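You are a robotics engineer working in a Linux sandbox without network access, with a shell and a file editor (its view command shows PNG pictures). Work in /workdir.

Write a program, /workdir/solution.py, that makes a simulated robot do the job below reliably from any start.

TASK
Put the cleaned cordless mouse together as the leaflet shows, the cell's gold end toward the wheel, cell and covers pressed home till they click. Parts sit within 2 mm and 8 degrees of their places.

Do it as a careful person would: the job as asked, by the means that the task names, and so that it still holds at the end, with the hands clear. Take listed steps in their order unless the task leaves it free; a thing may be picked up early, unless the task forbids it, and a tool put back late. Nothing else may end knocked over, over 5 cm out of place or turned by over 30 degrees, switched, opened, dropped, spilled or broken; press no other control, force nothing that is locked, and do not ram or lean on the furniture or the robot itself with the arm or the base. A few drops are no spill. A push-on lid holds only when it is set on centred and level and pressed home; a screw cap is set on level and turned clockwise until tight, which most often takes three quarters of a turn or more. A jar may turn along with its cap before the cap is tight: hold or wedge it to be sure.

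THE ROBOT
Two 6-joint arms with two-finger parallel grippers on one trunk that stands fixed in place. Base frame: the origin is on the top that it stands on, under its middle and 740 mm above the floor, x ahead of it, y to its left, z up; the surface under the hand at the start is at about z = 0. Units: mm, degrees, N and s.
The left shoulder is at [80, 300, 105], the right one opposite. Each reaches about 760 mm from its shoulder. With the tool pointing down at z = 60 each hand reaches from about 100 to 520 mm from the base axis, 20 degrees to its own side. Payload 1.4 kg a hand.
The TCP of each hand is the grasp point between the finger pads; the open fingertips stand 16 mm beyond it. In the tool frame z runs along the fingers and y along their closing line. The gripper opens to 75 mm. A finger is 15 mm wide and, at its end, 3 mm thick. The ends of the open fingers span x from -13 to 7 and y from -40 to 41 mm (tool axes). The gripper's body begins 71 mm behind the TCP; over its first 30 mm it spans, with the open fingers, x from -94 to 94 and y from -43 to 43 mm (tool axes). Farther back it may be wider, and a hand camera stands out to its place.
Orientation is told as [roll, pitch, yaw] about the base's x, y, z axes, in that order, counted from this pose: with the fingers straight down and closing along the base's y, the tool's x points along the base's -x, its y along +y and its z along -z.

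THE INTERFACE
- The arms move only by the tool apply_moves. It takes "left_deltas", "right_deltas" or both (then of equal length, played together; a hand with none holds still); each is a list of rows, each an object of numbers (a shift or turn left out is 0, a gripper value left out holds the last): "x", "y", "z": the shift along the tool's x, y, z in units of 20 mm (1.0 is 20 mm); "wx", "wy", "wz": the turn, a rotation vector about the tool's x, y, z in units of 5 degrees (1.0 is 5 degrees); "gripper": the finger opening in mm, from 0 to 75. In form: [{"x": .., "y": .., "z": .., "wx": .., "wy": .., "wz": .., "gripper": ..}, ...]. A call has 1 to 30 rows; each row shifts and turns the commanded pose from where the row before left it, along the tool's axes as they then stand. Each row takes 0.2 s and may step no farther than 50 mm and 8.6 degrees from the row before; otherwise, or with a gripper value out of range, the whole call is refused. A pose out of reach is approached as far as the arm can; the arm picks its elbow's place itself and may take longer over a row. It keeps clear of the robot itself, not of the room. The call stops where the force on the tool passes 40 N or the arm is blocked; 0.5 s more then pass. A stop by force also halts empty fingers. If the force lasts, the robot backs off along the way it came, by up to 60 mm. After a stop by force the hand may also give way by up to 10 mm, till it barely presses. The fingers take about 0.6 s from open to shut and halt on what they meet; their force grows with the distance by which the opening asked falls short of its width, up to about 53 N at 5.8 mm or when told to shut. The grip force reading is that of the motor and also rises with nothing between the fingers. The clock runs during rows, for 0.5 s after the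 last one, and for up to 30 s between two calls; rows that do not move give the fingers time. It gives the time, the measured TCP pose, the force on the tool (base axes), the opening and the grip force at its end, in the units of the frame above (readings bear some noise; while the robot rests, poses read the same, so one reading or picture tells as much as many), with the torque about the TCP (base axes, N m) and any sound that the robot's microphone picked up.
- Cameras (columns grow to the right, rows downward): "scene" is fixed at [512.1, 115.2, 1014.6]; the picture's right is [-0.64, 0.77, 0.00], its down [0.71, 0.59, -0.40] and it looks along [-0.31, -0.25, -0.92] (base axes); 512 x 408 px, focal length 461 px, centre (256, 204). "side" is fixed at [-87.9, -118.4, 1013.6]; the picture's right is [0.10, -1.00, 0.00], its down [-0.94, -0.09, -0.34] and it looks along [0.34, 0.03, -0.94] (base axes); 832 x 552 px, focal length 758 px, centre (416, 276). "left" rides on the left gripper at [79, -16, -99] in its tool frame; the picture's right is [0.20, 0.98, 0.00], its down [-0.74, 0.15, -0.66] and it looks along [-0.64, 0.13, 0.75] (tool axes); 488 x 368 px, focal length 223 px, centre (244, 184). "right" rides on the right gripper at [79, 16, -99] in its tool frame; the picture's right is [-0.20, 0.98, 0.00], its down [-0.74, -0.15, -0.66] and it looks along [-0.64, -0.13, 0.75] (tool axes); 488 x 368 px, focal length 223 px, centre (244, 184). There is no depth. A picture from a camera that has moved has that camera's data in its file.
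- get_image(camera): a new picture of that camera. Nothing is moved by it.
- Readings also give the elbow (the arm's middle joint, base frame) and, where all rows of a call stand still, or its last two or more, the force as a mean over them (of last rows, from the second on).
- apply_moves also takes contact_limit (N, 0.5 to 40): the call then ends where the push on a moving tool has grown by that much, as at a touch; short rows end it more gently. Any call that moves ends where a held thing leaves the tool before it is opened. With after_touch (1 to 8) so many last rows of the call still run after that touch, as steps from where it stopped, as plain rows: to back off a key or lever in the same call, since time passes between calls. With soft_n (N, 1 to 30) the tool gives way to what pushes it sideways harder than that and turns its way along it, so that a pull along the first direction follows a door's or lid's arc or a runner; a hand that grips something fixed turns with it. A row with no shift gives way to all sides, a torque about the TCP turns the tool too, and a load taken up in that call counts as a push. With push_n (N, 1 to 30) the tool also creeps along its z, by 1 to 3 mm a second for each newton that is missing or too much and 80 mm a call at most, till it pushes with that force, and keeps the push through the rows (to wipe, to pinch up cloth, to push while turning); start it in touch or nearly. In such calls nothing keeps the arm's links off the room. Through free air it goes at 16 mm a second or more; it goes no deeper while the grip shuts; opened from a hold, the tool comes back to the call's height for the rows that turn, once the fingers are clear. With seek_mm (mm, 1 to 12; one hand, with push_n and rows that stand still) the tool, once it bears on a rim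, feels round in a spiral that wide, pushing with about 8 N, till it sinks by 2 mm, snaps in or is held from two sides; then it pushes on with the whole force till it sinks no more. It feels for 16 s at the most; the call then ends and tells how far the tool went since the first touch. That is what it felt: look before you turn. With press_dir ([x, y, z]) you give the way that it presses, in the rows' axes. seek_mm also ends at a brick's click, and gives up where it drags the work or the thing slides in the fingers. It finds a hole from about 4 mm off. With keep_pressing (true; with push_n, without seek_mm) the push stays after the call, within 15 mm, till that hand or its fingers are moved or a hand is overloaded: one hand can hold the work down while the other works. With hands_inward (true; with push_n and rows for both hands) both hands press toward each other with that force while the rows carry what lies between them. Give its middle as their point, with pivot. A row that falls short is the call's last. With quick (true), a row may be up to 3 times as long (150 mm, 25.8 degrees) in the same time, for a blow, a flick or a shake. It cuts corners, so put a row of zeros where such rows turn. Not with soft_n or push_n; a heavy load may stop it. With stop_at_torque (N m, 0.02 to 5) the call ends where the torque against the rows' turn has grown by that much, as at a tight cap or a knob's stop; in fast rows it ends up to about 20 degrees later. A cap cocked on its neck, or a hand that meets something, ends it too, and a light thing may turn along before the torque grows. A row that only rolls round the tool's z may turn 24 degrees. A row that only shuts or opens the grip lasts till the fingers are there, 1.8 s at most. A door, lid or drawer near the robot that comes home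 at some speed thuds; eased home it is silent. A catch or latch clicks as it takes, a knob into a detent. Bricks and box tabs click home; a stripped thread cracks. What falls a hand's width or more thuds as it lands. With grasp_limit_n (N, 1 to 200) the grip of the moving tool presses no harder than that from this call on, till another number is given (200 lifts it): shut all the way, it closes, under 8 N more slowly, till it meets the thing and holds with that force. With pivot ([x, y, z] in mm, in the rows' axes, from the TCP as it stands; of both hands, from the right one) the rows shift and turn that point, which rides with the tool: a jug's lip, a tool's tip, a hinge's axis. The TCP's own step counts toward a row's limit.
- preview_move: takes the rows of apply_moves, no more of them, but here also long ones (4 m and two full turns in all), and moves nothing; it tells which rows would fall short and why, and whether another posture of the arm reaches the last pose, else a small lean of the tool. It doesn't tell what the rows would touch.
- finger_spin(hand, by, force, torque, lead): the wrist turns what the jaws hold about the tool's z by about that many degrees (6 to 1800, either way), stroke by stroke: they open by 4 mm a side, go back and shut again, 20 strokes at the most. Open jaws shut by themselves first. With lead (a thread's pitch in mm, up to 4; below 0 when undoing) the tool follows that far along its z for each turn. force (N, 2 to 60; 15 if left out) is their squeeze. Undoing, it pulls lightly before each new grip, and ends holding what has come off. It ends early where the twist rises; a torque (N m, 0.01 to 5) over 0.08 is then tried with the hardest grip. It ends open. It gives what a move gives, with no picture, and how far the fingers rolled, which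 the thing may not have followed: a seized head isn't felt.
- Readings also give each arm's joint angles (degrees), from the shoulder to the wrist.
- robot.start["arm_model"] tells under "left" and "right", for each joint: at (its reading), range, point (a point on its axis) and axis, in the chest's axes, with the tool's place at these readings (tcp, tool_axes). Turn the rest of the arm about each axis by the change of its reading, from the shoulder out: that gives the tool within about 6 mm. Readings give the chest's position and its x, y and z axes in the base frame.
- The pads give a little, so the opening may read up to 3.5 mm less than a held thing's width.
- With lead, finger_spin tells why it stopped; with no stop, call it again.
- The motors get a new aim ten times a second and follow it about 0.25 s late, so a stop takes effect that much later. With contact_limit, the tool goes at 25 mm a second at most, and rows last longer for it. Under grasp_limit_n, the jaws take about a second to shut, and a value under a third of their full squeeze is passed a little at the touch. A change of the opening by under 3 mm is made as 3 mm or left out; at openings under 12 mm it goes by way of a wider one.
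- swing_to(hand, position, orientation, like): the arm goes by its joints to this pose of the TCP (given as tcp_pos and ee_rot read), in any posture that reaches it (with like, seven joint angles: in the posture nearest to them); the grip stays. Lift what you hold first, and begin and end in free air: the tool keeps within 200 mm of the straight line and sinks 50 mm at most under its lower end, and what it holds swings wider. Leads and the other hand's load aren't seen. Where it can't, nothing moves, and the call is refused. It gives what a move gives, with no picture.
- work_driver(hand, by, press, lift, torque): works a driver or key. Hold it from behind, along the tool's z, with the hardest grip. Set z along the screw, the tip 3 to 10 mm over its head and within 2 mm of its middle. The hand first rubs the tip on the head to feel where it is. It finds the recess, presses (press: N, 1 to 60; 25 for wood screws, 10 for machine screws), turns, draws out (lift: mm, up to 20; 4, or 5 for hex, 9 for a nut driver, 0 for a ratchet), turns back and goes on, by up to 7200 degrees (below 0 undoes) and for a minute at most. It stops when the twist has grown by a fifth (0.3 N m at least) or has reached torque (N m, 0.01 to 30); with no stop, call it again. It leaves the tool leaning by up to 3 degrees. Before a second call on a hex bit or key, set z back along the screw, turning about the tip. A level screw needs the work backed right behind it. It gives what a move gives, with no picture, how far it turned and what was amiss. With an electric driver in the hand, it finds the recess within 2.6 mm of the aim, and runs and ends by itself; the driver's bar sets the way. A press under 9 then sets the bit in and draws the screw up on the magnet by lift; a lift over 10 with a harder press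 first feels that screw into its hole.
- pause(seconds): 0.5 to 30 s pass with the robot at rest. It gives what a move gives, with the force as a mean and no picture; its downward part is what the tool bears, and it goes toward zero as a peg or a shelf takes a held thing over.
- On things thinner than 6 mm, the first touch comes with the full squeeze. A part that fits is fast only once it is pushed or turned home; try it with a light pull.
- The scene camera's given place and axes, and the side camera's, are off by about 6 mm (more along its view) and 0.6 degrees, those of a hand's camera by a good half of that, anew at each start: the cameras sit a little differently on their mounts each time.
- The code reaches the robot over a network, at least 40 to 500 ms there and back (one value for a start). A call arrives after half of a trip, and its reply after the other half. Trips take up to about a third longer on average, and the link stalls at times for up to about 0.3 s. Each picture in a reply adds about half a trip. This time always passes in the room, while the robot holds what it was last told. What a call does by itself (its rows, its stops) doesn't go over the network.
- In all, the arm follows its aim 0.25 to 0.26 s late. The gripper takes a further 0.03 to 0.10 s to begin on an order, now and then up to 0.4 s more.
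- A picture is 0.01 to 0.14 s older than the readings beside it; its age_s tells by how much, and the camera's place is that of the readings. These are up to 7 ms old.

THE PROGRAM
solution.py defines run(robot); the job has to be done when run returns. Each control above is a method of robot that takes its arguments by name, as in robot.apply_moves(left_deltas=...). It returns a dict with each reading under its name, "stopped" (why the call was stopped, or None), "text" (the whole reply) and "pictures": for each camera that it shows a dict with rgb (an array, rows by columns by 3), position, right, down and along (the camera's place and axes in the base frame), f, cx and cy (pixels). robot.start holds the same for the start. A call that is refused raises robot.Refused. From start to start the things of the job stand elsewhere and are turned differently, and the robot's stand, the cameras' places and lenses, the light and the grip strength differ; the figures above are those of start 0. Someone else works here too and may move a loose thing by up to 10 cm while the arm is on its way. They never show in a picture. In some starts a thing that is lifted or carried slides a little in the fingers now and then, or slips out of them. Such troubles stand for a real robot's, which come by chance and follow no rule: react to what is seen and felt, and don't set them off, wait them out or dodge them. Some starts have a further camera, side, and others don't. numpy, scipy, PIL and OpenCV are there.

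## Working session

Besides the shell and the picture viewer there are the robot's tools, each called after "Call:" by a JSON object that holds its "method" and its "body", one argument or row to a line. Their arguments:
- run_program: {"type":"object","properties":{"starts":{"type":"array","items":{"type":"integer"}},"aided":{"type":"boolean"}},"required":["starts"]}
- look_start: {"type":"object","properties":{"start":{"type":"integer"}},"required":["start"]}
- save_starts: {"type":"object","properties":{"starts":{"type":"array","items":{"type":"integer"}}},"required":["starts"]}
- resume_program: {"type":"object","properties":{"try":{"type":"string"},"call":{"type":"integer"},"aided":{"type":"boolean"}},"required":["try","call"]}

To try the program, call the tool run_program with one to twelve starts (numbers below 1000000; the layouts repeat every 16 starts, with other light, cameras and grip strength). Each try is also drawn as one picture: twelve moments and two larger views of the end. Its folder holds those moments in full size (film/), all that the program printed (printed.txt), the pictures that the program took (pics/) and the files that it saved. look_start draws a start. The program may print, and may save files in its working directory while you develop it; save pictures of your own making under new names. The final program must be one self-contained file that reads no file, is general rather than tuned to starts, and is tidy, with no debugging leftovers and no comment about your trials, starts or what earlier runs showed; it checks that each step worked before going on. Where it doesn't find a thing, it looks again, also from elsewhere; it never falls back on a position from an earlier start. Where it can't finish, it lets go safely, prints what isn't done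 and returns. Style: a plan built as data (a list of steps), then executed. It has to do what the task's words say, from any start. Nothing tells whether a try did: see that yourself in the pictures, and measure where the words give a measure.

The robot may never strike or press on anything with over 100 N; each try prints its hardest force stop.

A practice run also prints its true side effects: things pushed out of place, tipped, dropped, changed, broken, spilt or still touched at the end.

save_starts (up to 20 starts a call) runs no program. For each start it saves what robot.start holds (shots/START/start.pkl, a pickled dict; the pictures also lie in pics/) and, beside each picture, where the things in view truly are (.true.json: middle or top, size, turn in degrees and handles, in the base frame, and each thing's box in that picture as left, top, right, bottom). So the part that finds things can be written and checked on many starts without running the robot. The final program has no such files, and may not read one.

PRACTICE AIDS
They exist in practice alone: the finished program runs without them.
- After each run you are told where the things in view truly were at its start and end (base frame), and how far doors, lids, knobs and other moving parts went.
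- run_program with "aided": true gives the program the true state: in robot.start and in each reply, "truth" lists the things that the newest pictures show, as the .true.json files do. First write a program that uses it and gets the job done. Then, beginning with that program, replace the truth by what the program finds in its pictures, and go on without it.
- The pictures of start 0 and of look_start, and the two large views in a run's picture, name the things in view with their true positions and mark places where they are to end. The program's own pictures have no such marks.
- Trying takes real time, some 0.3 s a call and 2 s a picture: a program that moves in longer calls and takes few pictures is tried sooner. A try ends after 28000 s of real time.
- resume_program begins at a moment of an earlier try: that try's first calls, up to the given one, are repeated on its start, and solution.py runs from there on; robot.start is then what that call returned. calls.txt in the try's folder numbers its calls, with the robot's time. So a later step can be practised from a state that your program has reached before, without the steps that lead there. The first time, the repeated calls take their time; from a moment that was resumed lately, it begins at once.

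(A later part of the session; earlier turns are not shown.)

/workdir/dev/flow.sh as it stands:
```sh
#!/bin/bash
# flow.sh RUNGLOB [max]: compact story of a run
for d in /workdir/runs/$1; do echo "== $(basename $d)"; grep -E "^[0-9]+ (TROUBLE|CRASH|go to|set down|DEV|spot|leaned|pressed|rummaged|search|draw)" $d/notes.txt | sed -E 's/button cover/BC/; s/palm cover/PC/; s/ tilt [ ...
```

```bash
cd /workdir/dev; ./flow.sh '021_*' 200 | sed -E 's/[0-9]+ see[0-9]+ [0-9]+ <[^>]*>\|//g' | cut -c1-1900
```

```text
== 021_start101
9 mouse R 1 0 0 0|22 DEV drop mouse [275 -56 41]|25 !! dropped|33 board L -1 10 0 10|37 !! the board was lost from view|44 board L -1 0 0 25|55 DEV drop board [239 -61 96]|58 !! dropped|66 board R 1 0 0 41|133 !! the board has slid in the fingers|139 set down board <230 -160 0 61> 21|150 board R 1 10 0 29|191 wheel R 1 0 0 13|202 DEV drop wheel [235 9 88]|205 !! dropped|213 wheel L -1 27 0 51|240 cell L 1 10 0 35|252 DEV drop cell [320 24 84]|255 !! dropped|263 cell L 1 0 0 50|296 9+|302 BC L -1 0 0 1|315 DEV drop BC [280 131 110]|318 !! dropped|324 BC L -1 -10 0 31|357 9+|363 PC L 1 0 0 1|374 DEV drop PC [212 -50 110]|377 !! dropped|385 PC R 1 0 0 2|393 PC L 1 -40 0 52|411 set down PC <210 20 0 120> [-8 -4 6] 40|425 PC L -1 40 0 21|440 set down PC <210 20 0 120> [-3 -1 2] -40|453 PC L 1 10 0 27|491 9-|494 17+|
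== 021_start102
9 mouse L 1 10 0 9|23 DEV drop mouse [202 0 79]|26 !! dropped|34 board R -1 -10 0 34|45 DEV drop board [188 51 86]|48 !! dropped|56 board R -1 0 0 32|91 wheel R -1 0 0 13|102 DEV drop wheel [243 7 83]|105 !! dropped|113 wheel L 1 34 0 58|127 set down wheel <190 80 12 120> 34|138 wheel L 1 10 0 3|168 cell L -1 19 0 12|184 DEV drop cell [198 3 71]|187 !! dropped|196 mouse L -1 19 0 6|197 rummaged cell- 0 0 <0 -21 20 1>|205 cell R -1 10 0 25|214 draw out 0 0|218 !! the cell sticks in the mouse|226 cell L 1 0 0 31|236 draw out 0 0|238 !! the cell has slid in the fingers|246 set down cell <230 -80 7 -55> -17|258 cell L -1 0 0 41|292 9+|299 BC L -1 0 0 5|310 DEV drop BC [181 -50 109]|313 !! dropped|321 BC L -1 -10 0 46|349 9+|359 PC R -1 0 0 42|370 DEV drop PC [202 2 98]|373 !! dropped|382 mouse L -1 19 0 6|386 search PC 0 <184 21 17 101>|389 PC L -1 40 0 58|393 !! the PC was lost from view|404 search mouse 0 <261 -279 1 14>|407 search mouse 0 <242 -7 -8 78>|410 search mouse 0 <344 -339 2 14>|413 search mouse 0 None|416 search mouse 0 None|419 search mouse 0 None|425 search mouse 0 <288 239 -0 118>|428 search mouse 0 <214 -5 13 -80>|431 search mouse 0 <357 281 -0 -12>|434 search mouse 0 None|437 search mouse 0 <569 -42 -0 129>|440 search mouse 0 None|440 !! the mouse was not found|448 search mouse 0 <257 -272 -0 14>|451 search mouse 0 <224 -5 -8 -95>|454 search mouse 0 <345 -344 0 13>|457 search mouse 0 None|460 search mouse 0 None|463 search mouse 0 None|469 search mouse 0 <290 233 0 117>|472 search mouse 0 <59 247 -1 -151>|475 search mouse 0 <359 293 -0 165>|478 search mouse 0 None|481 search mouse 0 <566 -38 0 148>|484 search mouse 0 None|484 !! the mouse was not found|492 search mouse 0 <256 -275 1 14>|495 search mouse 0 <235 -2 -0 77>|498 search mouse 0 <344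 -325 -1 177>|501 search mouse 0 None|504 search mouse 0 None|507 search mouse 0 None|513 search mouse 0 <289 235
== 021_start103
8 mouse R 1 0 0 0|27 set down mouse <230 -100 0 105> 0|41 board L -1 10 0 8|52 DEV drop board [194 154 72]|55 !! dropped|61 board L -1 0 0 26|82 !! the board has slid in the fingers|87 !! the L arm was stopped (stopped in row 1 (left hand): the held thing left the tool|96 mouse L -1 19 0 8|97 rummaged board- 0 0 <56 29 8 163>|104 board R -1 0 0 63|111 board R 1 0 0 0|119 board L 1 0 18 61|132 !! the grip on the board failed|138 board R 1 10 0 43|147 board R 1 0 0 0|154 board R -1 0 18 61|163 board R 1 0 0 0|170 board R -1 0 18 67|179 board R 1 0 0 0|186 board R -1 0 18 63|195 board R 1 0 0 0|202 board R -1 0 18 61|205 !! there is no grip in which the board can be fitted|211 board R 1 0 0 0|218 board L 1 10 18 76|232 !! the grip on the board failed|238 board R 1 10 0 74|246 board R 1 0 0 0|253 board R -1 -10 18 78|262 board R 1 0 0 0|269 board R -1 -10 18 78|278 board R 1 0 0 0|285 board R -1 -10 18 84|294 board R 1 0 0 0|301 board R -1 -10 18 77|304 !! there is no grip in which the board can be fitted|
== 021_start104
9 mouse R 1 0 0 0|22 set down mouse <210 20 0 90> -0|36 board L 1 -10 0 45|50 DEV drop board [183 18 77]|53 !! dropped|63 mouse L -1 19 0 6|68 search board 0 <209 -32 14 -105>|71 search board 0 <342 53 -7 77>|74 search board 0 <344 -308 2 105>|77 search board 0 <506 166 0 -0>|80 search board 0 <517 184 -7 114>|83 search board 0 None|89 search board 0 <275 258 0 65>|92 search board 0 <327 76 0 -147>|95 search board 0 <185 187 11 105>|98 search board 0 None|101 search board 0 <490 -190 16 -0>|104 search board 0 None|104 !! the board was not found|112 mouse R -1 19 0 6|113 rummaged board- 0 None None|120 search board 0 <247 -214 -1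 104>|123 search board 0 <341 53 -6 77>|126 search board 0 <343 -308 1 105>|129 search board 0 <508 176 -0 177>|132 search board 0 <509 191 0 119>|135 search board 0 None|141 search board 0 <324 69 0 -135>|144 search board 0 <208 -44 16 -123>|147 search board 0 <183 206 -0 105>|150 search board 0 <498 -184 0 -1>|153 search board 0 <512 -181 -7 2>|156 search board 0 None|156 !! the board was not found|163 mouse R -1 10 0 17|164 rummaged board- 0 None None|171 search board 0 <310 145 -7 178>|174 search board 0 <342 53 -6 76>|177 search board 0 <342 -307 0 104>|180 search board 0 <507 177 -0 178>|183 search board 0 <516 186 -7 120>|186 search board 0 None|192 search board 0 <324 71 0 -136>|195 search board 0 <223 -32 -0 -118>|198 search board 0 <184 188 12 105>|201 search board 0 <500 -183 -0 -1>|204 search board 0 <511 -181 -7 12>|207 search board 0 None|207 !! the board was not found|214 mouse R 1 0 0 19|215 rummaged board- 0 0 <2 28 8 1>|220 board R -1 10 0 3|230 !! the R arm was stopped (stopped in row 1 (right hand): the held thing L the tool|234 board R 1 10 0 9|244 draw out 0 0|316 wheel R -1 10 0 4|328 DEV drop wheel [227 -46 81]|331 !! dropped|340 mouse R 1 0 0 19|341 rummaged wheel- 0 None None|348 search wheel 0 <209 -170 12 14>|354 whe
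== 021_start105
9 mouse R 1 0 0 0|20 DEV drop mouse [185 -53 90]|23 !! dropped|31 mouse L -1 0 0 1|45 set down mouse <210 20 0 -90> -0|56 board L -1 10 0 18|68 DEV drop board [235 21 77]|71 !! dropped|81 mouse L 1 19 0 6|82 rummaged board- 0 0 <2 21 9 1>|86 board L 1 10 0 16|96 draw out 0 0|98 !! the board has slid in the fingers|106 set down board <290 -60 0 -90> 28|122 board R -1 0 0 18|169 wheel L 1 10 0 5|181 DEV drop wheel [246 25 85]|184 !! dropped|192 wheel L -1 27 0 72|226 cell L -1 19 0 12|239 DEV drop cell [348 302 88]|242 !! dropped|248 cell L -1 10 0 33|282 9+|289 BC L 1 0 0 48|301 DEV drop BC [350 97 107]|304 !! dropped|312 BC L 1 10 0 15|328 set down BC <330 0 0 120> 10|340 BC L -1 0 0 0|371 9+|378 PC L 1 0 0 11|391 DEV drop PC [198 23 107]|394 !! dropped|402 PC R 1 -40 0 56|416 set down PC <230 -60 0 30> [-4 8 6] 40|433 PC L 1 -34 0 102|452 set down PC <230 -80 0 -90> [6 0 4] 40|464 PC L 1 0 0 33|475 PC L 1 0 0 35|506 9-|509 17-|516 PC L -1 0 0 0|536 pressed+|
== 021_start96
9 mouse L -1 0 0 0|22 set down mouse <170 120 0 120> 0|36 board R -1 10 -18 41|47 DEV drop board [200 -7 92]|50 !! dropped|58 board R -1 0 0 13|71 set down board <190 20 0 90> -0|88 board L -1 10 0 5|135 wheel R -1 -10 0 34|146 DEV drop wheel [283 -113 96]|149 !! dropped|157 wheel R -1 0 0 43|166 !! the wheel needs another grip|174 set down wheel <270 -100 12 0> 0|189 wheel L 1 -10 0 53|224 cell L -1 0 0 45|241 DEV drop cell [208 -25 97]|244 !! dropped|252 cell R 1 0 0 0|264 set down cell <230 0 7 120> -0|279 cell L 1 19 0 8|312 9+|321 BC R 1 0 0 50|334 DEV drop BC [266 -185 114]|337 !! dropped|344 BC R 1 10 0 13|357 set down BC <230 0 0 -90> 9|373 BC L -1 0 0 2|406 9+|416 PC R 1 -10 0 22|427 DEV drop PC [180 124 114]|430 !! dropped|438 mouse L 1 19 0 6|442 search PC 0 <200 138 9 121>|451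 search mouse 0 <262 -332 1 13>|454 search mouse 0 <74 -237 -2 -29>|457 search mouse 0 <366 -416 2 14>|460 search mouse 0 None|463 search mouse 0 None|466 search mouse 0 None|472 search mouse 0 <298 222 2 -15>|475 search mouse 0 <166 104 13 117>|480 PC L 1 0 0 127|497 set down PC <230 0 0 90> 0|508 PC L 1 0 0 0|543 9-|546 17+|
== 021_start98
9 mouse R -1 0 0 0|21 set down mouse <210 -60 0 -60> 0|36 board L -1 10 0 5|47 DEV drop board [231 -45 85]|50 !! dropped|59 mouse L -1 19 0 6|60 rummaged board- 0 0 <-9 22 10 -2>|65 board L 1 10 0 9|74 draw out 0 0|100 wheel L -1 10 0 3|113 DEV drop wheel [224 -45 90]|116 !! dropped|125 mouse L -1 19 0 6|126 rummaged wheel- 0 None None|129 search wheel 0 <205 -27 14 -29>|132 search wheel 0 <205 -200 7 14>|135 search wheel 0 <171 -98 -0 -13>|138 search wheel 0 <538 181 13 -107>|141 search wheel 0 <293 500 3 147>|144 search wheel 0 <523 494 11 119>|150 search wheel 0 <247 -40 0 -120>|153 search wheel 0 <40 48 28 -172>|156 search wheel 0 <353 299 12 165>|159 search wheel 0 <288 -237 12 -67>|162 search wheel 0 <328 -238 22 -170>|165 search wheel 0 None|165 !! the wheel was not found|172 mouse L 1 19 0 7|173 rummaged wheel- 0 None None|177 search wheel 0 <232 -162 12 -164>|180 search wheel 0 <73 -226 8 -2>|183 search wheel 0 <171 -44 28 148>|186 search wheel 0 <541 175 12 71>|189 search wheel 0 <292 501 3 147>|192 search wheel 0 <77 398 -2 -14>|198 search wheel 0 <233 -57 23 -106>|201 search wheel 0 <503 -10 13 164>|204 search wheel 0 <354 305 11 -13>|207 search wheel 0 <293 -234 2 110>|210 search wheel 0 <326 -241 33 10>|213 search wheel 0 None|213 !! the wheel was not found|221 mouse R -1 10 0 12|222 rummaged wheel+ 0 0 <9 70 37 -120>|229 search wheel 0 <203 -24 15 29>|232 search wheel 0 <433 -141 10 -123>|235 search wheel 0 <244 -18 30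 -167>|238 search wheel 0 <540 177 13 71>|241 search wheel 0 <292 501 3 146>|244 search wheel 0 <270 456 20 -106>|250 search wheel 0 <241 232 12 163>|253 search wheel 0 <40 61 19 177>|256 search wheel 0 <353 318 12 -12>|259 search wheel 0 <279 -242 31 113>|262 search wheel 0 <304 -272 33 -177>|265 search wheel 0 None|265 !! the wheel was not found|272 mouse L -1 10 0 17|273 rummaged wheel- 0 None None|276 search wheel 0 <207 -38 0 30>|279 
== 021_start99
9 mouse L -1 0 0 0|23 !! the L arm was stopped (stopped in row 26 (left hand): the held thing left the tool|31 board R -1 10 0 5|46 DEV drop board [266 -21 87]|49 !! dropped|57 board L -1 0 0 52|69 !! the board needs another grip|75 set down board <170 -40 0 -50> 1|90 board R -1 0 0 25|110 !! the R arm was stopped (stopped in row 21 (right hand): the held thing L the tool|119 mouse R 1 19 0 6|120 rummaged board- 0 0 <12 -117 0 7>|127 search board 0 <568 185 -0 -12>|130 search board 0 <430 -182 0 101>|133 search board 0 <329 212 -7 178>|136 search board 0 None|142 search board 0 <251 295 1 78>|145 search board 0 <171 58 0 -119>|148 search board 0 <356 367 0 43>|151 search board 0 <472 -197 -6 -2>|154 search board 0 <468 -196 17 0>|157 search board 0 None|157 !! the board was not found|164 mouse R -1 19 0 6|165 rummaged board- 0 0 <26 10 16 -0>|170 board R 1 10 0 9|183 draw out 0 0|206 !! the mouse was lost from view|215 !! the R arm was stopped (stopped in row 26 (right hand): the held thing L the tool|224 mouse R -1 19 0 6|225 rummaged board- 0 None None|232 search board 0 <567 200 0 12>|235 search board 0 <501 -15 0 0>|238 search board 0 <330 213 -7 177>|241 search board 0 None|247 search board 0 <227 431 2 -119>|250 search board 0 <162 6 14 -177>|253 search board 0 <348 374 -0 77>|256 search board 0 <428 -205 -8 0>|259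 search board 0 <463 -192 -8 7>|262 search board 0 None|262 !! the board was not found|
```

```bash
cd /workdir/dev; ls; wc -l p*.py; cat build.sh; cat x_drop.py
```

```text
board3.pkl
brief.sh
build.sh
button3.pkl
button4.pkl
calls.py
cell3.pkl
cell4.pkl
dv.py
e1.py
e2.py
e3.py
e4.py
e5.py
e6.py
e7.py
e8.py
ed.py
eng.py
finger.pkl
fit_all.py
fit_b.py
fit_f.py
fit_g.py
fit_shell.py
flow.sh
fs2.py
g_fit.py
g_fit2.py
g_fit3.py
g_load.py
g_scan.py
guard1.pkl
lib0.py
mont.py
mont2.py
old
p1_geometry.py
p2_models.py
p3_vision.py
p4_arm.py
p5_job.py
p9_dev.py
palm3.pkl
palm4.pkl
s.txt
shell.pkl
shell2.pkl
shell3.pkl
show.py
st_ins.py
st_off.py
t1.py
t_a.py
t_back.py
t_cal.py
t_cal2.py
t_cell.py
t_depth.py
t_eval.py
t_feel.py
t_feel2.py
t_feel3.py
t_mount.py
t_plan.py
t_scene.py
t_shade.py
t_tone.py
t_x.py
tones.pkl
tones.py
v17
wheel3.pkl
x_drop.py
x_flip.py
x_resume120.py
   91 p1_geometry.py
  237 p2_models.py
  313 p3_vision.py
  338 p4_arm.py
  846 p5_job.py
   36 p9_dev.py
 1861 total
#!/bin/bash
cd /workdir/dev; cat p1_geometry.py p2_models.py p3_vision.py p4_arm.py p5_job.py $1 p9_dev.py > ../solution.py; python3 -m py_compile ../solution.py && rm -rf ../__pycache__; wc -l ../solution.py; date
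RNG = np.random.default_rng()
DROPPED = set()
_send = Arm.send
def send(self, rows, **options):
    if self.held and self.held.name not in DROPPED and len(rows) > 14 and (self.held.name != 'mouse' or RNG.random() < .3):
        DROPPED.add(self.held.name)
        k = min(len(rows), 30) - 1 - RNG.integers(0, 4) if RNG.random() < 0.45 else RNG.integers(3, min(len(rows), 30))
        rows = [dict(r) for r in rows[:k + 1]]
        rows[max(0, k - 2)]['gripper'] = float(self.opening + 4)
        self.move(rows)
        note('DEV drop', self.held.name, self.tool[:3, 3])
        self.held = None
        self.regain()
        raise Trouble('dropped')
    return _send(self, rows, **options)
Arm.send = send
```

```bash
cd /workdir/dev; cat p1_geometry.py p2_*.py
```

```text
"""Puts a cordless mouse together: board, wheel, cell, button cover and palm cover into the shell.

The scene camera tells roughly where the parts lie. A hand's camera then fits a model of each part
to its picture, and the arm is corrected until the part in the fingers is over its seat. Lengths
are in mm, angles in degrees, forces in N.
"""
import itertools
from collections import Counter, namedtuple
from dataclasses import dataclass, replace

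import cv2
import numpy as np
from scipy.spatial import ConvexHull, cKDTree
from scipy.spatial.transform import Rotation


class Trouble(Exception):
    """A step went wrong in a way that another attempt may put right."""


# ---------------------------------------------------------------- poses (4 x 4 matrices)

def pose(rotation=np.eye(3), position=(0, 0, 0)):
    matrix = np.eye(4)
    matrix[:3, :3], matrix[:3, 3] = rotation, position
    return matrix


def turn(x=0, y=0, z=0):
    """The pose that is turned by this rotation vector."""
    return pose(cv2.Rodrigues(np.radians(np.array([x, y, z], float)))[0])


def shift(x=0, y=0, z=0):
    return pose(position=(x, y, z))


def flat(x, y, z, yaw):
    return shift(x, y, z) @ turn(z=yaw)


def inverse(matrix):
    return pose(matrix[:3, :3].T, -matrix[:3, :3].T @ matrix[:3, 3])


def apply(matrix, points):
    return np.asarray(points, float) @ matrix[:3, :3].T + matrix[:3, 3]


def twist(step):
    return shift(*step[:3]) @ turn(*step[3:])


def untwist(matrix):
    return np.r_[matrix[:3, 3], Rotation.from_matrix(matrix[:3, :3]).as_rotvec(degrees=True)]


def gap(start, end):
    """Shift and rotation vector from one pose to another, along the base's axes."""
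    return np.r_[end[:3, 3] - start[:3, 3], untwist(end @ inverse(start))[3:]]


def yaw_of(matrix):
    return np.degrees(np.arctan2(matrix[1, 0] - matrix[0, 1], matrix[0, 0] + matrix[1, 1]))


def pitch_of(tool):
    """By how much a hand is tipped about its fingers' closing line; the camera's side up is positive."""
    return np.degrees(np.arctan2(tool[2, 0], -tool[2, 2]))


def levelled(place):
    return flat(*place[:3, 3], yaw_of(place))


def wrap(angle):
    return (angle + 180) % 360 - 180


def length(vectors):
    return np.linalg.norm(vectors, axis=-1)


def unit(vectors):
    return vectors / np.maximum(length(vectors), 1e-9)[..., None]


def lattice(*axes):
    return np.stack(np.meshgrid(*axes), -1).astype(float)


# ---------------------------------------------------------------- shapes

TABLE, SHELL, BLACK, FINGER, WHITE, CIRCUIT, GOLD, BLUE, RED, STEEL, GREY, BRIGHT, SHADE = STUFFS = range(13)


class Model:
    """A solid made of convex pieces, each given as (corners, stuff)."""

    def __init__(self, pieces):
        self.pieces = pieces
        points, planes, edges, owners = [], [], [], []
        for number, (corners, _) in enumerate(pieces):
            hull = ConvexHull(corners)
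            faces, face = np.unique(hull.equations.round(4), axis=0, return_inverse=True)
            face = face.ravel() + len(planes)
            for i, (triangle, beside) in enumerate(zip(hull.simplices + len(points), hull.neighbors)):
                edges += [(triangle[k - 1], triangle[k - 2], face[i], face[j])
                          for k, j in enumerate(beside) if j > i and face[i] != face[j]]
            owners += [number] * len(faces)
            points += list(hull.points)
            planes += list(faces)
        self.points, self.planes, self.edges, self.owners = map(np.array, (points, planes, edges, owners))
        self.stuffs = np.array([stuff for _, stuff in pieces])
        self.sharp = (self.planes[self.edges[:, 2], :3] * self.planes[self.edges[:, 3], :3]).sum(1) < 0.85

    def heights(self, eye):
        """How far the eye stands in front of each face."""
        return self.planes[:, :3] @ eye + self.planes[:, 3]

    def cast(self, eye, rays):
        """For each ray, one over the depth at which it meets the solid (0: never) and the stuff there."""
        heights = self.heights(eye)
        heights[abs(heights) < 1e-6] = -1e-6
        scaled = (-self.planes[:, :3] / heights[:, None]).astype(np.float32)
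        entry, leave = np.zeros((2, len(self.pieces), len(rays)), np.float32)
        for bound, faces, extreme in ((entry, heights > 0, np.minimum), (leave, heights < 0, np.maximum)):
            pieces, first = np.unique(self.owners[faces], return_index=True)
            bound[pieces] = extreme.reduceat(rays.astype(np.float32) @ scaled[faces].T, first, axis=1).T
        nearness = np.where(entry > np.maximum(leave, 0), entry, 0)
        return nearness.max(0), self.stuffs[nearness.argmax(0)]


def box(xs, ys, zs):
    return list(itertools.product(xs, ys, zs))


def lathe(axis, profile, at=(0, 0, 0), sides=24):
    """A round solid about the x, y or z axis, from pairs of radius and place along that axis."""
    angles = np.linspace(0, 2 * np.pi, sides, endpoint=False)
    ring = np.c_[np.cos(angles), np.sin(angles)]
    return np.vstack([np.insert(radius * ring, axis, along, axis=1) for radius, along in profile]) + at


def outline(inset, z, count=49):
    """The mouse's oval outline; the first half of its points goes round the front."""
    angles = np.linspace(0, 2 * np.pi, count)
    ring = np.c_[np.cos(angles), np.sin(angles)]
    ring /= (abs(ring) ** 2.6).sum(1, keepdims=True) ** (1 / 2.6)
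    return np.c_[ring * (27 - inset, 54 - inset), np.full(count, z)]


def wall(corners, sections, stuff):
    rings = [outline(inset, z) for inset, z in corners]
    return [(np.vstack([ring[k:k + 2] for ring in rings]), stuff) for k in range(sections)]


def mirrored(pieces):
    return pieces + [(np.multiply(corners, (-1, 1, 1)), stuff) for corners, stuff in pieces]


def moved(pieces, place):
    return [(apply(place, corners), stuff) for corners, stuff in pieces]


def shell_pieces():
    return [(np.vstack([outline(1, 0), outline(0, 1.5), outline(0, 5)]), SHELL),
            *wall([(2.5, 4.9), (4.5, 9.9), (4.65, 9.9), (4.65, 4.9)], 48, SHELL),
            *mirrored([(lathe(2, [(1.5, 1), (1.5, 9.5), (0.5, 12.2)], (10, 12, 0), 12), SHELL),
                       (box((7.55, 10), (-5, -1), (5, 15.3)), SHELL),
                       (box((7.55, 10), (-40, -36), (5, 15.3)), SHELL)]),
            (box((-4.5, 4.5), (6, 7), (5, 18.9)), GOLD),
            (box((-4.5, 4.5), (-48.3, -47.5), (5, 18.9)), STEEL),
            (box((11.9, 18.1), (-8.8, -7.4), (5, 5.1)), WHITE),
            (box((14.3, 15.7), (-11.2, -5), (5, 5.1)), WHITE),
            (box((12, 17.8), (-31.8, -29), (5, 5.1)), WHITE)]


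def board_pieces():
    horns = [(box((4.6, 7.9), (inner, outer), (11.9, 13.7)) + box((6, 7.9), (flare, outer), (16,)), WHITE)
             for inner, flare, outer in ((2.05, 0, -1.5), (5.95, 8, 9.5))]
    return [(box((-15, 15), (-15, 15), (0, 1.45)), CIRCUIT),
            (box((-4, 4), (-14, -9.2), (1.45, 3.6)), BLACK),
            *mirrored([(lathe(2, [(4.3, 1.45), (4.3, 1.5)], (10, -10, 0)), WHITE),
                       (lathe(2, [(2.15, 1.45), (2.15, 1.55)], (10, -10, 0)), CIRCUIT),
                       (box((4.6, 7.9), (-1.5, 9.5), (1.45, 11.9)), WHITE), *horns,
                       (box((9.35, 14.5), (1, 13), (1.45, 7.2)), BLACK),
                       (box((10.8, 13.2), (8.8, 10.4), (7.2, 7.9)), RED)])]


def wheel_pieces():
    return [(lathe(0, [(10.8, -3.5), (12, -2), (12, 2), (10.8, 3.5)], sides=36), BLACK),
            (lathe(0, [(8.5, -3.6), (8.5, 3.6)]), WHITE),
            (lathe(0, [(1.5, -8.5), (1.5, 8.5)], sides=16), WHITE)]


def cell_pieces():
    return [(lathe(1, [(7.15, -25), (7.15, 9.2)], sides=32), BLUE),
            (lathe(1, [(7.15, 9.2), (7.15, 24)], sides=32), GOLD),
            (lathe(1, [(2.4, 24), (2.4, 25.2)], sides=16), STEEL)]


def button_cover_pieces():
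    def half_width(y):
        return 27 * (1 - (y / 54) ** 2.6) ** (1 / 2.6)

    def roof(x, y):
        ridge = (12.8 + 2.2 * y / 54) * (1 - y / 54)
        return x, y, 16.6 + ridge * max(1 - (abs(x) / half_width(y)) ** 2.44, 0) ** 0.48

    rows = 54 * np.sin(np.linspace(0, 1.44, 13))
    button = [roof(5.3 + (half_width(y) - 5.3) * part, y)
              for y in rows for part in (0, 0.3, 0.55, 0.72, 0.85, 0.94, 0.985, 1)]
    strips = [([roof(x, y) for x in (-5.3, 5.3) for y in ends] + box((-5.3, 5.3), ends, (16.6,)), GREY)
              for ends in ((0, 13), (39.5, 53.6))]
    pieces = (wall([(0, 0), (2, 0), (0, 16.6), (2, 16.6)], 24, BLACK) + strips
              + mirrored([(button + box((5.3,), rows, (16.6,)), BLACK)]))
    return moved(pieces, shift(y=-26.9))


def palm_cover_pieces():
    rim = outline(0, 0)[:25]
    lengthwise = (rim[:, 1] / 54) ** 2
    dome = [np.c_[rim[:, :2] * size, 17 + 12.1 * ((1 - lengthwise) * (1 - size ** 2.74) ** 0.55
                                                  + lengthwise * (1 - size ** 3.3) ** 0.58)]
            for size in (1, 0.985, 0.95, 0.89, 0.8, 0.68, 0.52, 0.3, 0)]
    pieces = wall([(0, 0), (2, 0), (0, 17), (2, 17)], 24, RED) + [(np.vstack(dome), RED)]
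    return moved(pieces, flat(0, 26.9, 0, 180))


def finger_model(opening, last=-56):
    """Both fingers in the tool's frame, from their tips back to the given z."""
    sections = [box((-3.5, 5.7), (0.1, 2.3), (14.9,)), box((-5.8, 6.7), (0.1, 2.8), (13.4,)),
                box((-17.5, 6.7), (0.1, 5.1), (0.2,)), box((-29, 6.7), (0.9, 7.4), (-12.7,)),
                box((-17.6 + 0.9 * last, 6.7), (0.1 - 0.06 * last, 2.1 - 0.42 * last), (last,))]
    finger = moved([(sum(sections[:4], []), FINGER), (sum(sections[3:], []), FINGER)], shift(y=opening / 2))
    return Model(finger + [(corners * (1, -1, 1), stuff) for corners, stuff in finger])


DOWN = np.diag([-1.0, 1.0, -1.0, 1.0])   # the tool with its fingers straight down
FINGERTIPS = np.array([1.0, 0.0, 15.0])  # the middle of the fingers' end in the tool's frame
PADS = shift(z=12)                       # about where a part swings between them
LEAFLET = Model([(box((0, 193), (-210, 210), (0,)) + box((135,), (-210, 210), (265,)), WHITE)])

# A way to hold a part: the camera toward its nose (side 1) or tail (-1), the hand tipped about the
# fingers' closing line by pitch, and that line turned out of square by slant.
Way = namedtuple('Way', 'arm side pitch slant')


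@dataclass(eq=False)
class Part:
    """A part as it lies on the table. The fingers close along its x axis; its nose is at +y."""
    name: str
    model: Model
    rest: float                     # height of its origin over the table
    seats: list                     # its poses in the shell, any of which will do
    grip: tuple                     # where the fingertips go
    width: float                    # between the fingers
    squeeze: float
    way_in: tuple = ()              # stations down to the seat: offset along y, height, allowed error
    pitches: tuple = (-11, 0, 11)   # the hand's least, best and greatest pitch at the seat
    view: float = 0                 # how much better its seat is seen from the nose than from the tail
    slants: tuple = (0,)            # how far out of square it may be taken, if only to be laid elsewhere
    slack: float = 13               # by how much the fingers open to let it go
    thumb: float = None             # if it clicks home: the fingers' opening for pressing on its top
    spin: int = None                # the axis about which it looks the same
    hollow: bool = False            # whether it roofs the table under it over
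    onward: tuple = None            # if it has to be turned over: its next lie, and that one's pose

    def __post_init__(self):
        self.clicks = self.thumb is not None
        low, high = self.model.points.min(0), self.model.points.max(0)
        self.top, self.bounds = high[2], Model([(box(*zip(low, high)), BLACK)])
        footprint = ConvexHull(self.model.points[:, :2])
        self.radius, self.rim = np.sqrt(footprint.volume / np.pi), self.model.points[footprint.vertices] * (1, 1, 0)
        shade = [(np.vstack([self.rim * (0.94, 0.94, 0) + (0, 0, z) for z in (0, 0.05)]), SHADE)]
        self.lying = Model(self.model.pieces + shade) if self.hollow else self.model
        rays = lattice(np.arange(-60, 60), np.arange(-60, 60), [-1000]).reshape(-1, 3)
        nearness, stuffs = self.model.cast(np.array([0, 0, 1000]), rays)
        self.mix = np.bincount(stuffs[nearness > 0], minlength=len(STUFFS)) / (nearness > 0).sum()

    def spread(self, *values):
        """Uncertainties of its pose, less the turn that cannot be seen."""
        return np.where(np.arange(-3, 3) == (np.nan if self.spin is None else self.spin), 0.01, values)

    def hold(self, way):
        """The tool's pose in the part's frame."""
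        slope = np.sin(np.radians(way.pitch))
        lead = max(12 * slope, 6 * slope) * way.side
        return (flat(*self.grip, way.slant) @ flat(0, lead, 5.5 * abs(slope), -90 * way.side)
                @ DOWN @ turn(y=way.pitch) @ shift(*-FINGERTIPS))

    def opening(self, way):
        """How far the fingers open to come down round the part."""
        slant = np.radians(abs(way.slant))
        return min(75, (self.width + 14 * np.sin(slant)) / np.cos(slant) + 17)

    def on_table(self, place):
        return flat(*place[:2, 3], self.rest, yaw_of(place))

    def upsets(self, tilt, height):
        """This cover standing on its open end, and lying on its back, from which it is righted by way of that."""
        end, lies, onward, before = np.sign(self.grip[1]), [], self, np.eye(4)
        for angle, middle, (along, up) in ((90, 26.9, (17, 13)), (180 + tilt, height, (13, 11))):
            lie = shift(z=middle) @ turn(x=-angle * end) @ shift(z=-15)
            onward = replace(self, model=Model(moved(self.model.pieces, lie)), seats=[], slants=(0,), hollow=False,
                             grip=apply(lie, (0, along * end, up)), onward=(onward, lie @ inverse(before)))
            lies, before = lies + [onward], lie
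        return lies


MOUSE = Part('mouse', Model(shell_pieces()), 0, [], (0, -4, 2), 54, 20, slants=(0, 20, -20))
BOARD = Part('board', Model(board_pieces()), 0, [shift(0, 22, 5)], (0, 4, 11.5), 15.8, 18,
             ((2.2, 21, 1.2), (0.2, 10.5, 0.6)), (-11, 10, 21), view=-6, slants=(0, 18, -18))
WHEEL = Part('wheel', Model(wheel_pieces()), 12, [flat(0, 26, 18.5, yaw) for yaw in (0, 180)], (0, 0, 4.8), 7, 18,
             ((0, 18.5, 0.7),), (-11, 10, 21), slants=(0, 20, -20), spin=0)
CELL = Part('cell', Model(cell_pieces()), 7.25, [shift(0, -20.8, 13)], (0, 0, -3.8), 14.5, 30,
            ((0, 17, 0.6),), (-6, 19, 21), view=6, slants=(0, 20, -20, 40, -40), thumb=0, spin=1)
BUTTON_COVER = Part('button cover', Model(button_cover_pieces()), 0, [shift(0, 27, 5)], (0, -15, 7), 54, 25,
                    ((0, 26, 2.5), (0.2, 9, 0.7)), view=-40, slants=(0, 22, -22), thumb=22, hollow=True)
PALM_COVER = Part('palm cover', Model(palm_cover_pieces()), 0, [shift(0, -27, 5)], (0, 15, 7), 54, 25,
                  ((-4, 33, 2), (-1, 9, 0.7)), view=40, slants=(0, 22, -22), thumb=22, hollow=True)
# A wheel that has fallen over leans on its axle. It is taken by its rim and tipped upright.
FALLEN_WHEEL = Part('wheel', Model(moved(wheel_pieces(), turn(x=28) @ turn(y=-90))), 8.2,
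                    [flat(0, 26, 18.5, yaw) @ turn(x=90 - 28) for yaw in (90, -90)], (0, 0, -6), 24, 18,
                    ((0, 18.5, 0.7),), (-36, 28, 36), slack=7)
PARTS = (MOUSE, BOARD, WHEEL, CELL, BUTTON_COVER, PALM_COVER)
OTHER_LIES = (FALLEN_WHEEL, *BUTTON_COVER.upsets(12, 9), *PALM_COVER.upsets(8, 12))
```

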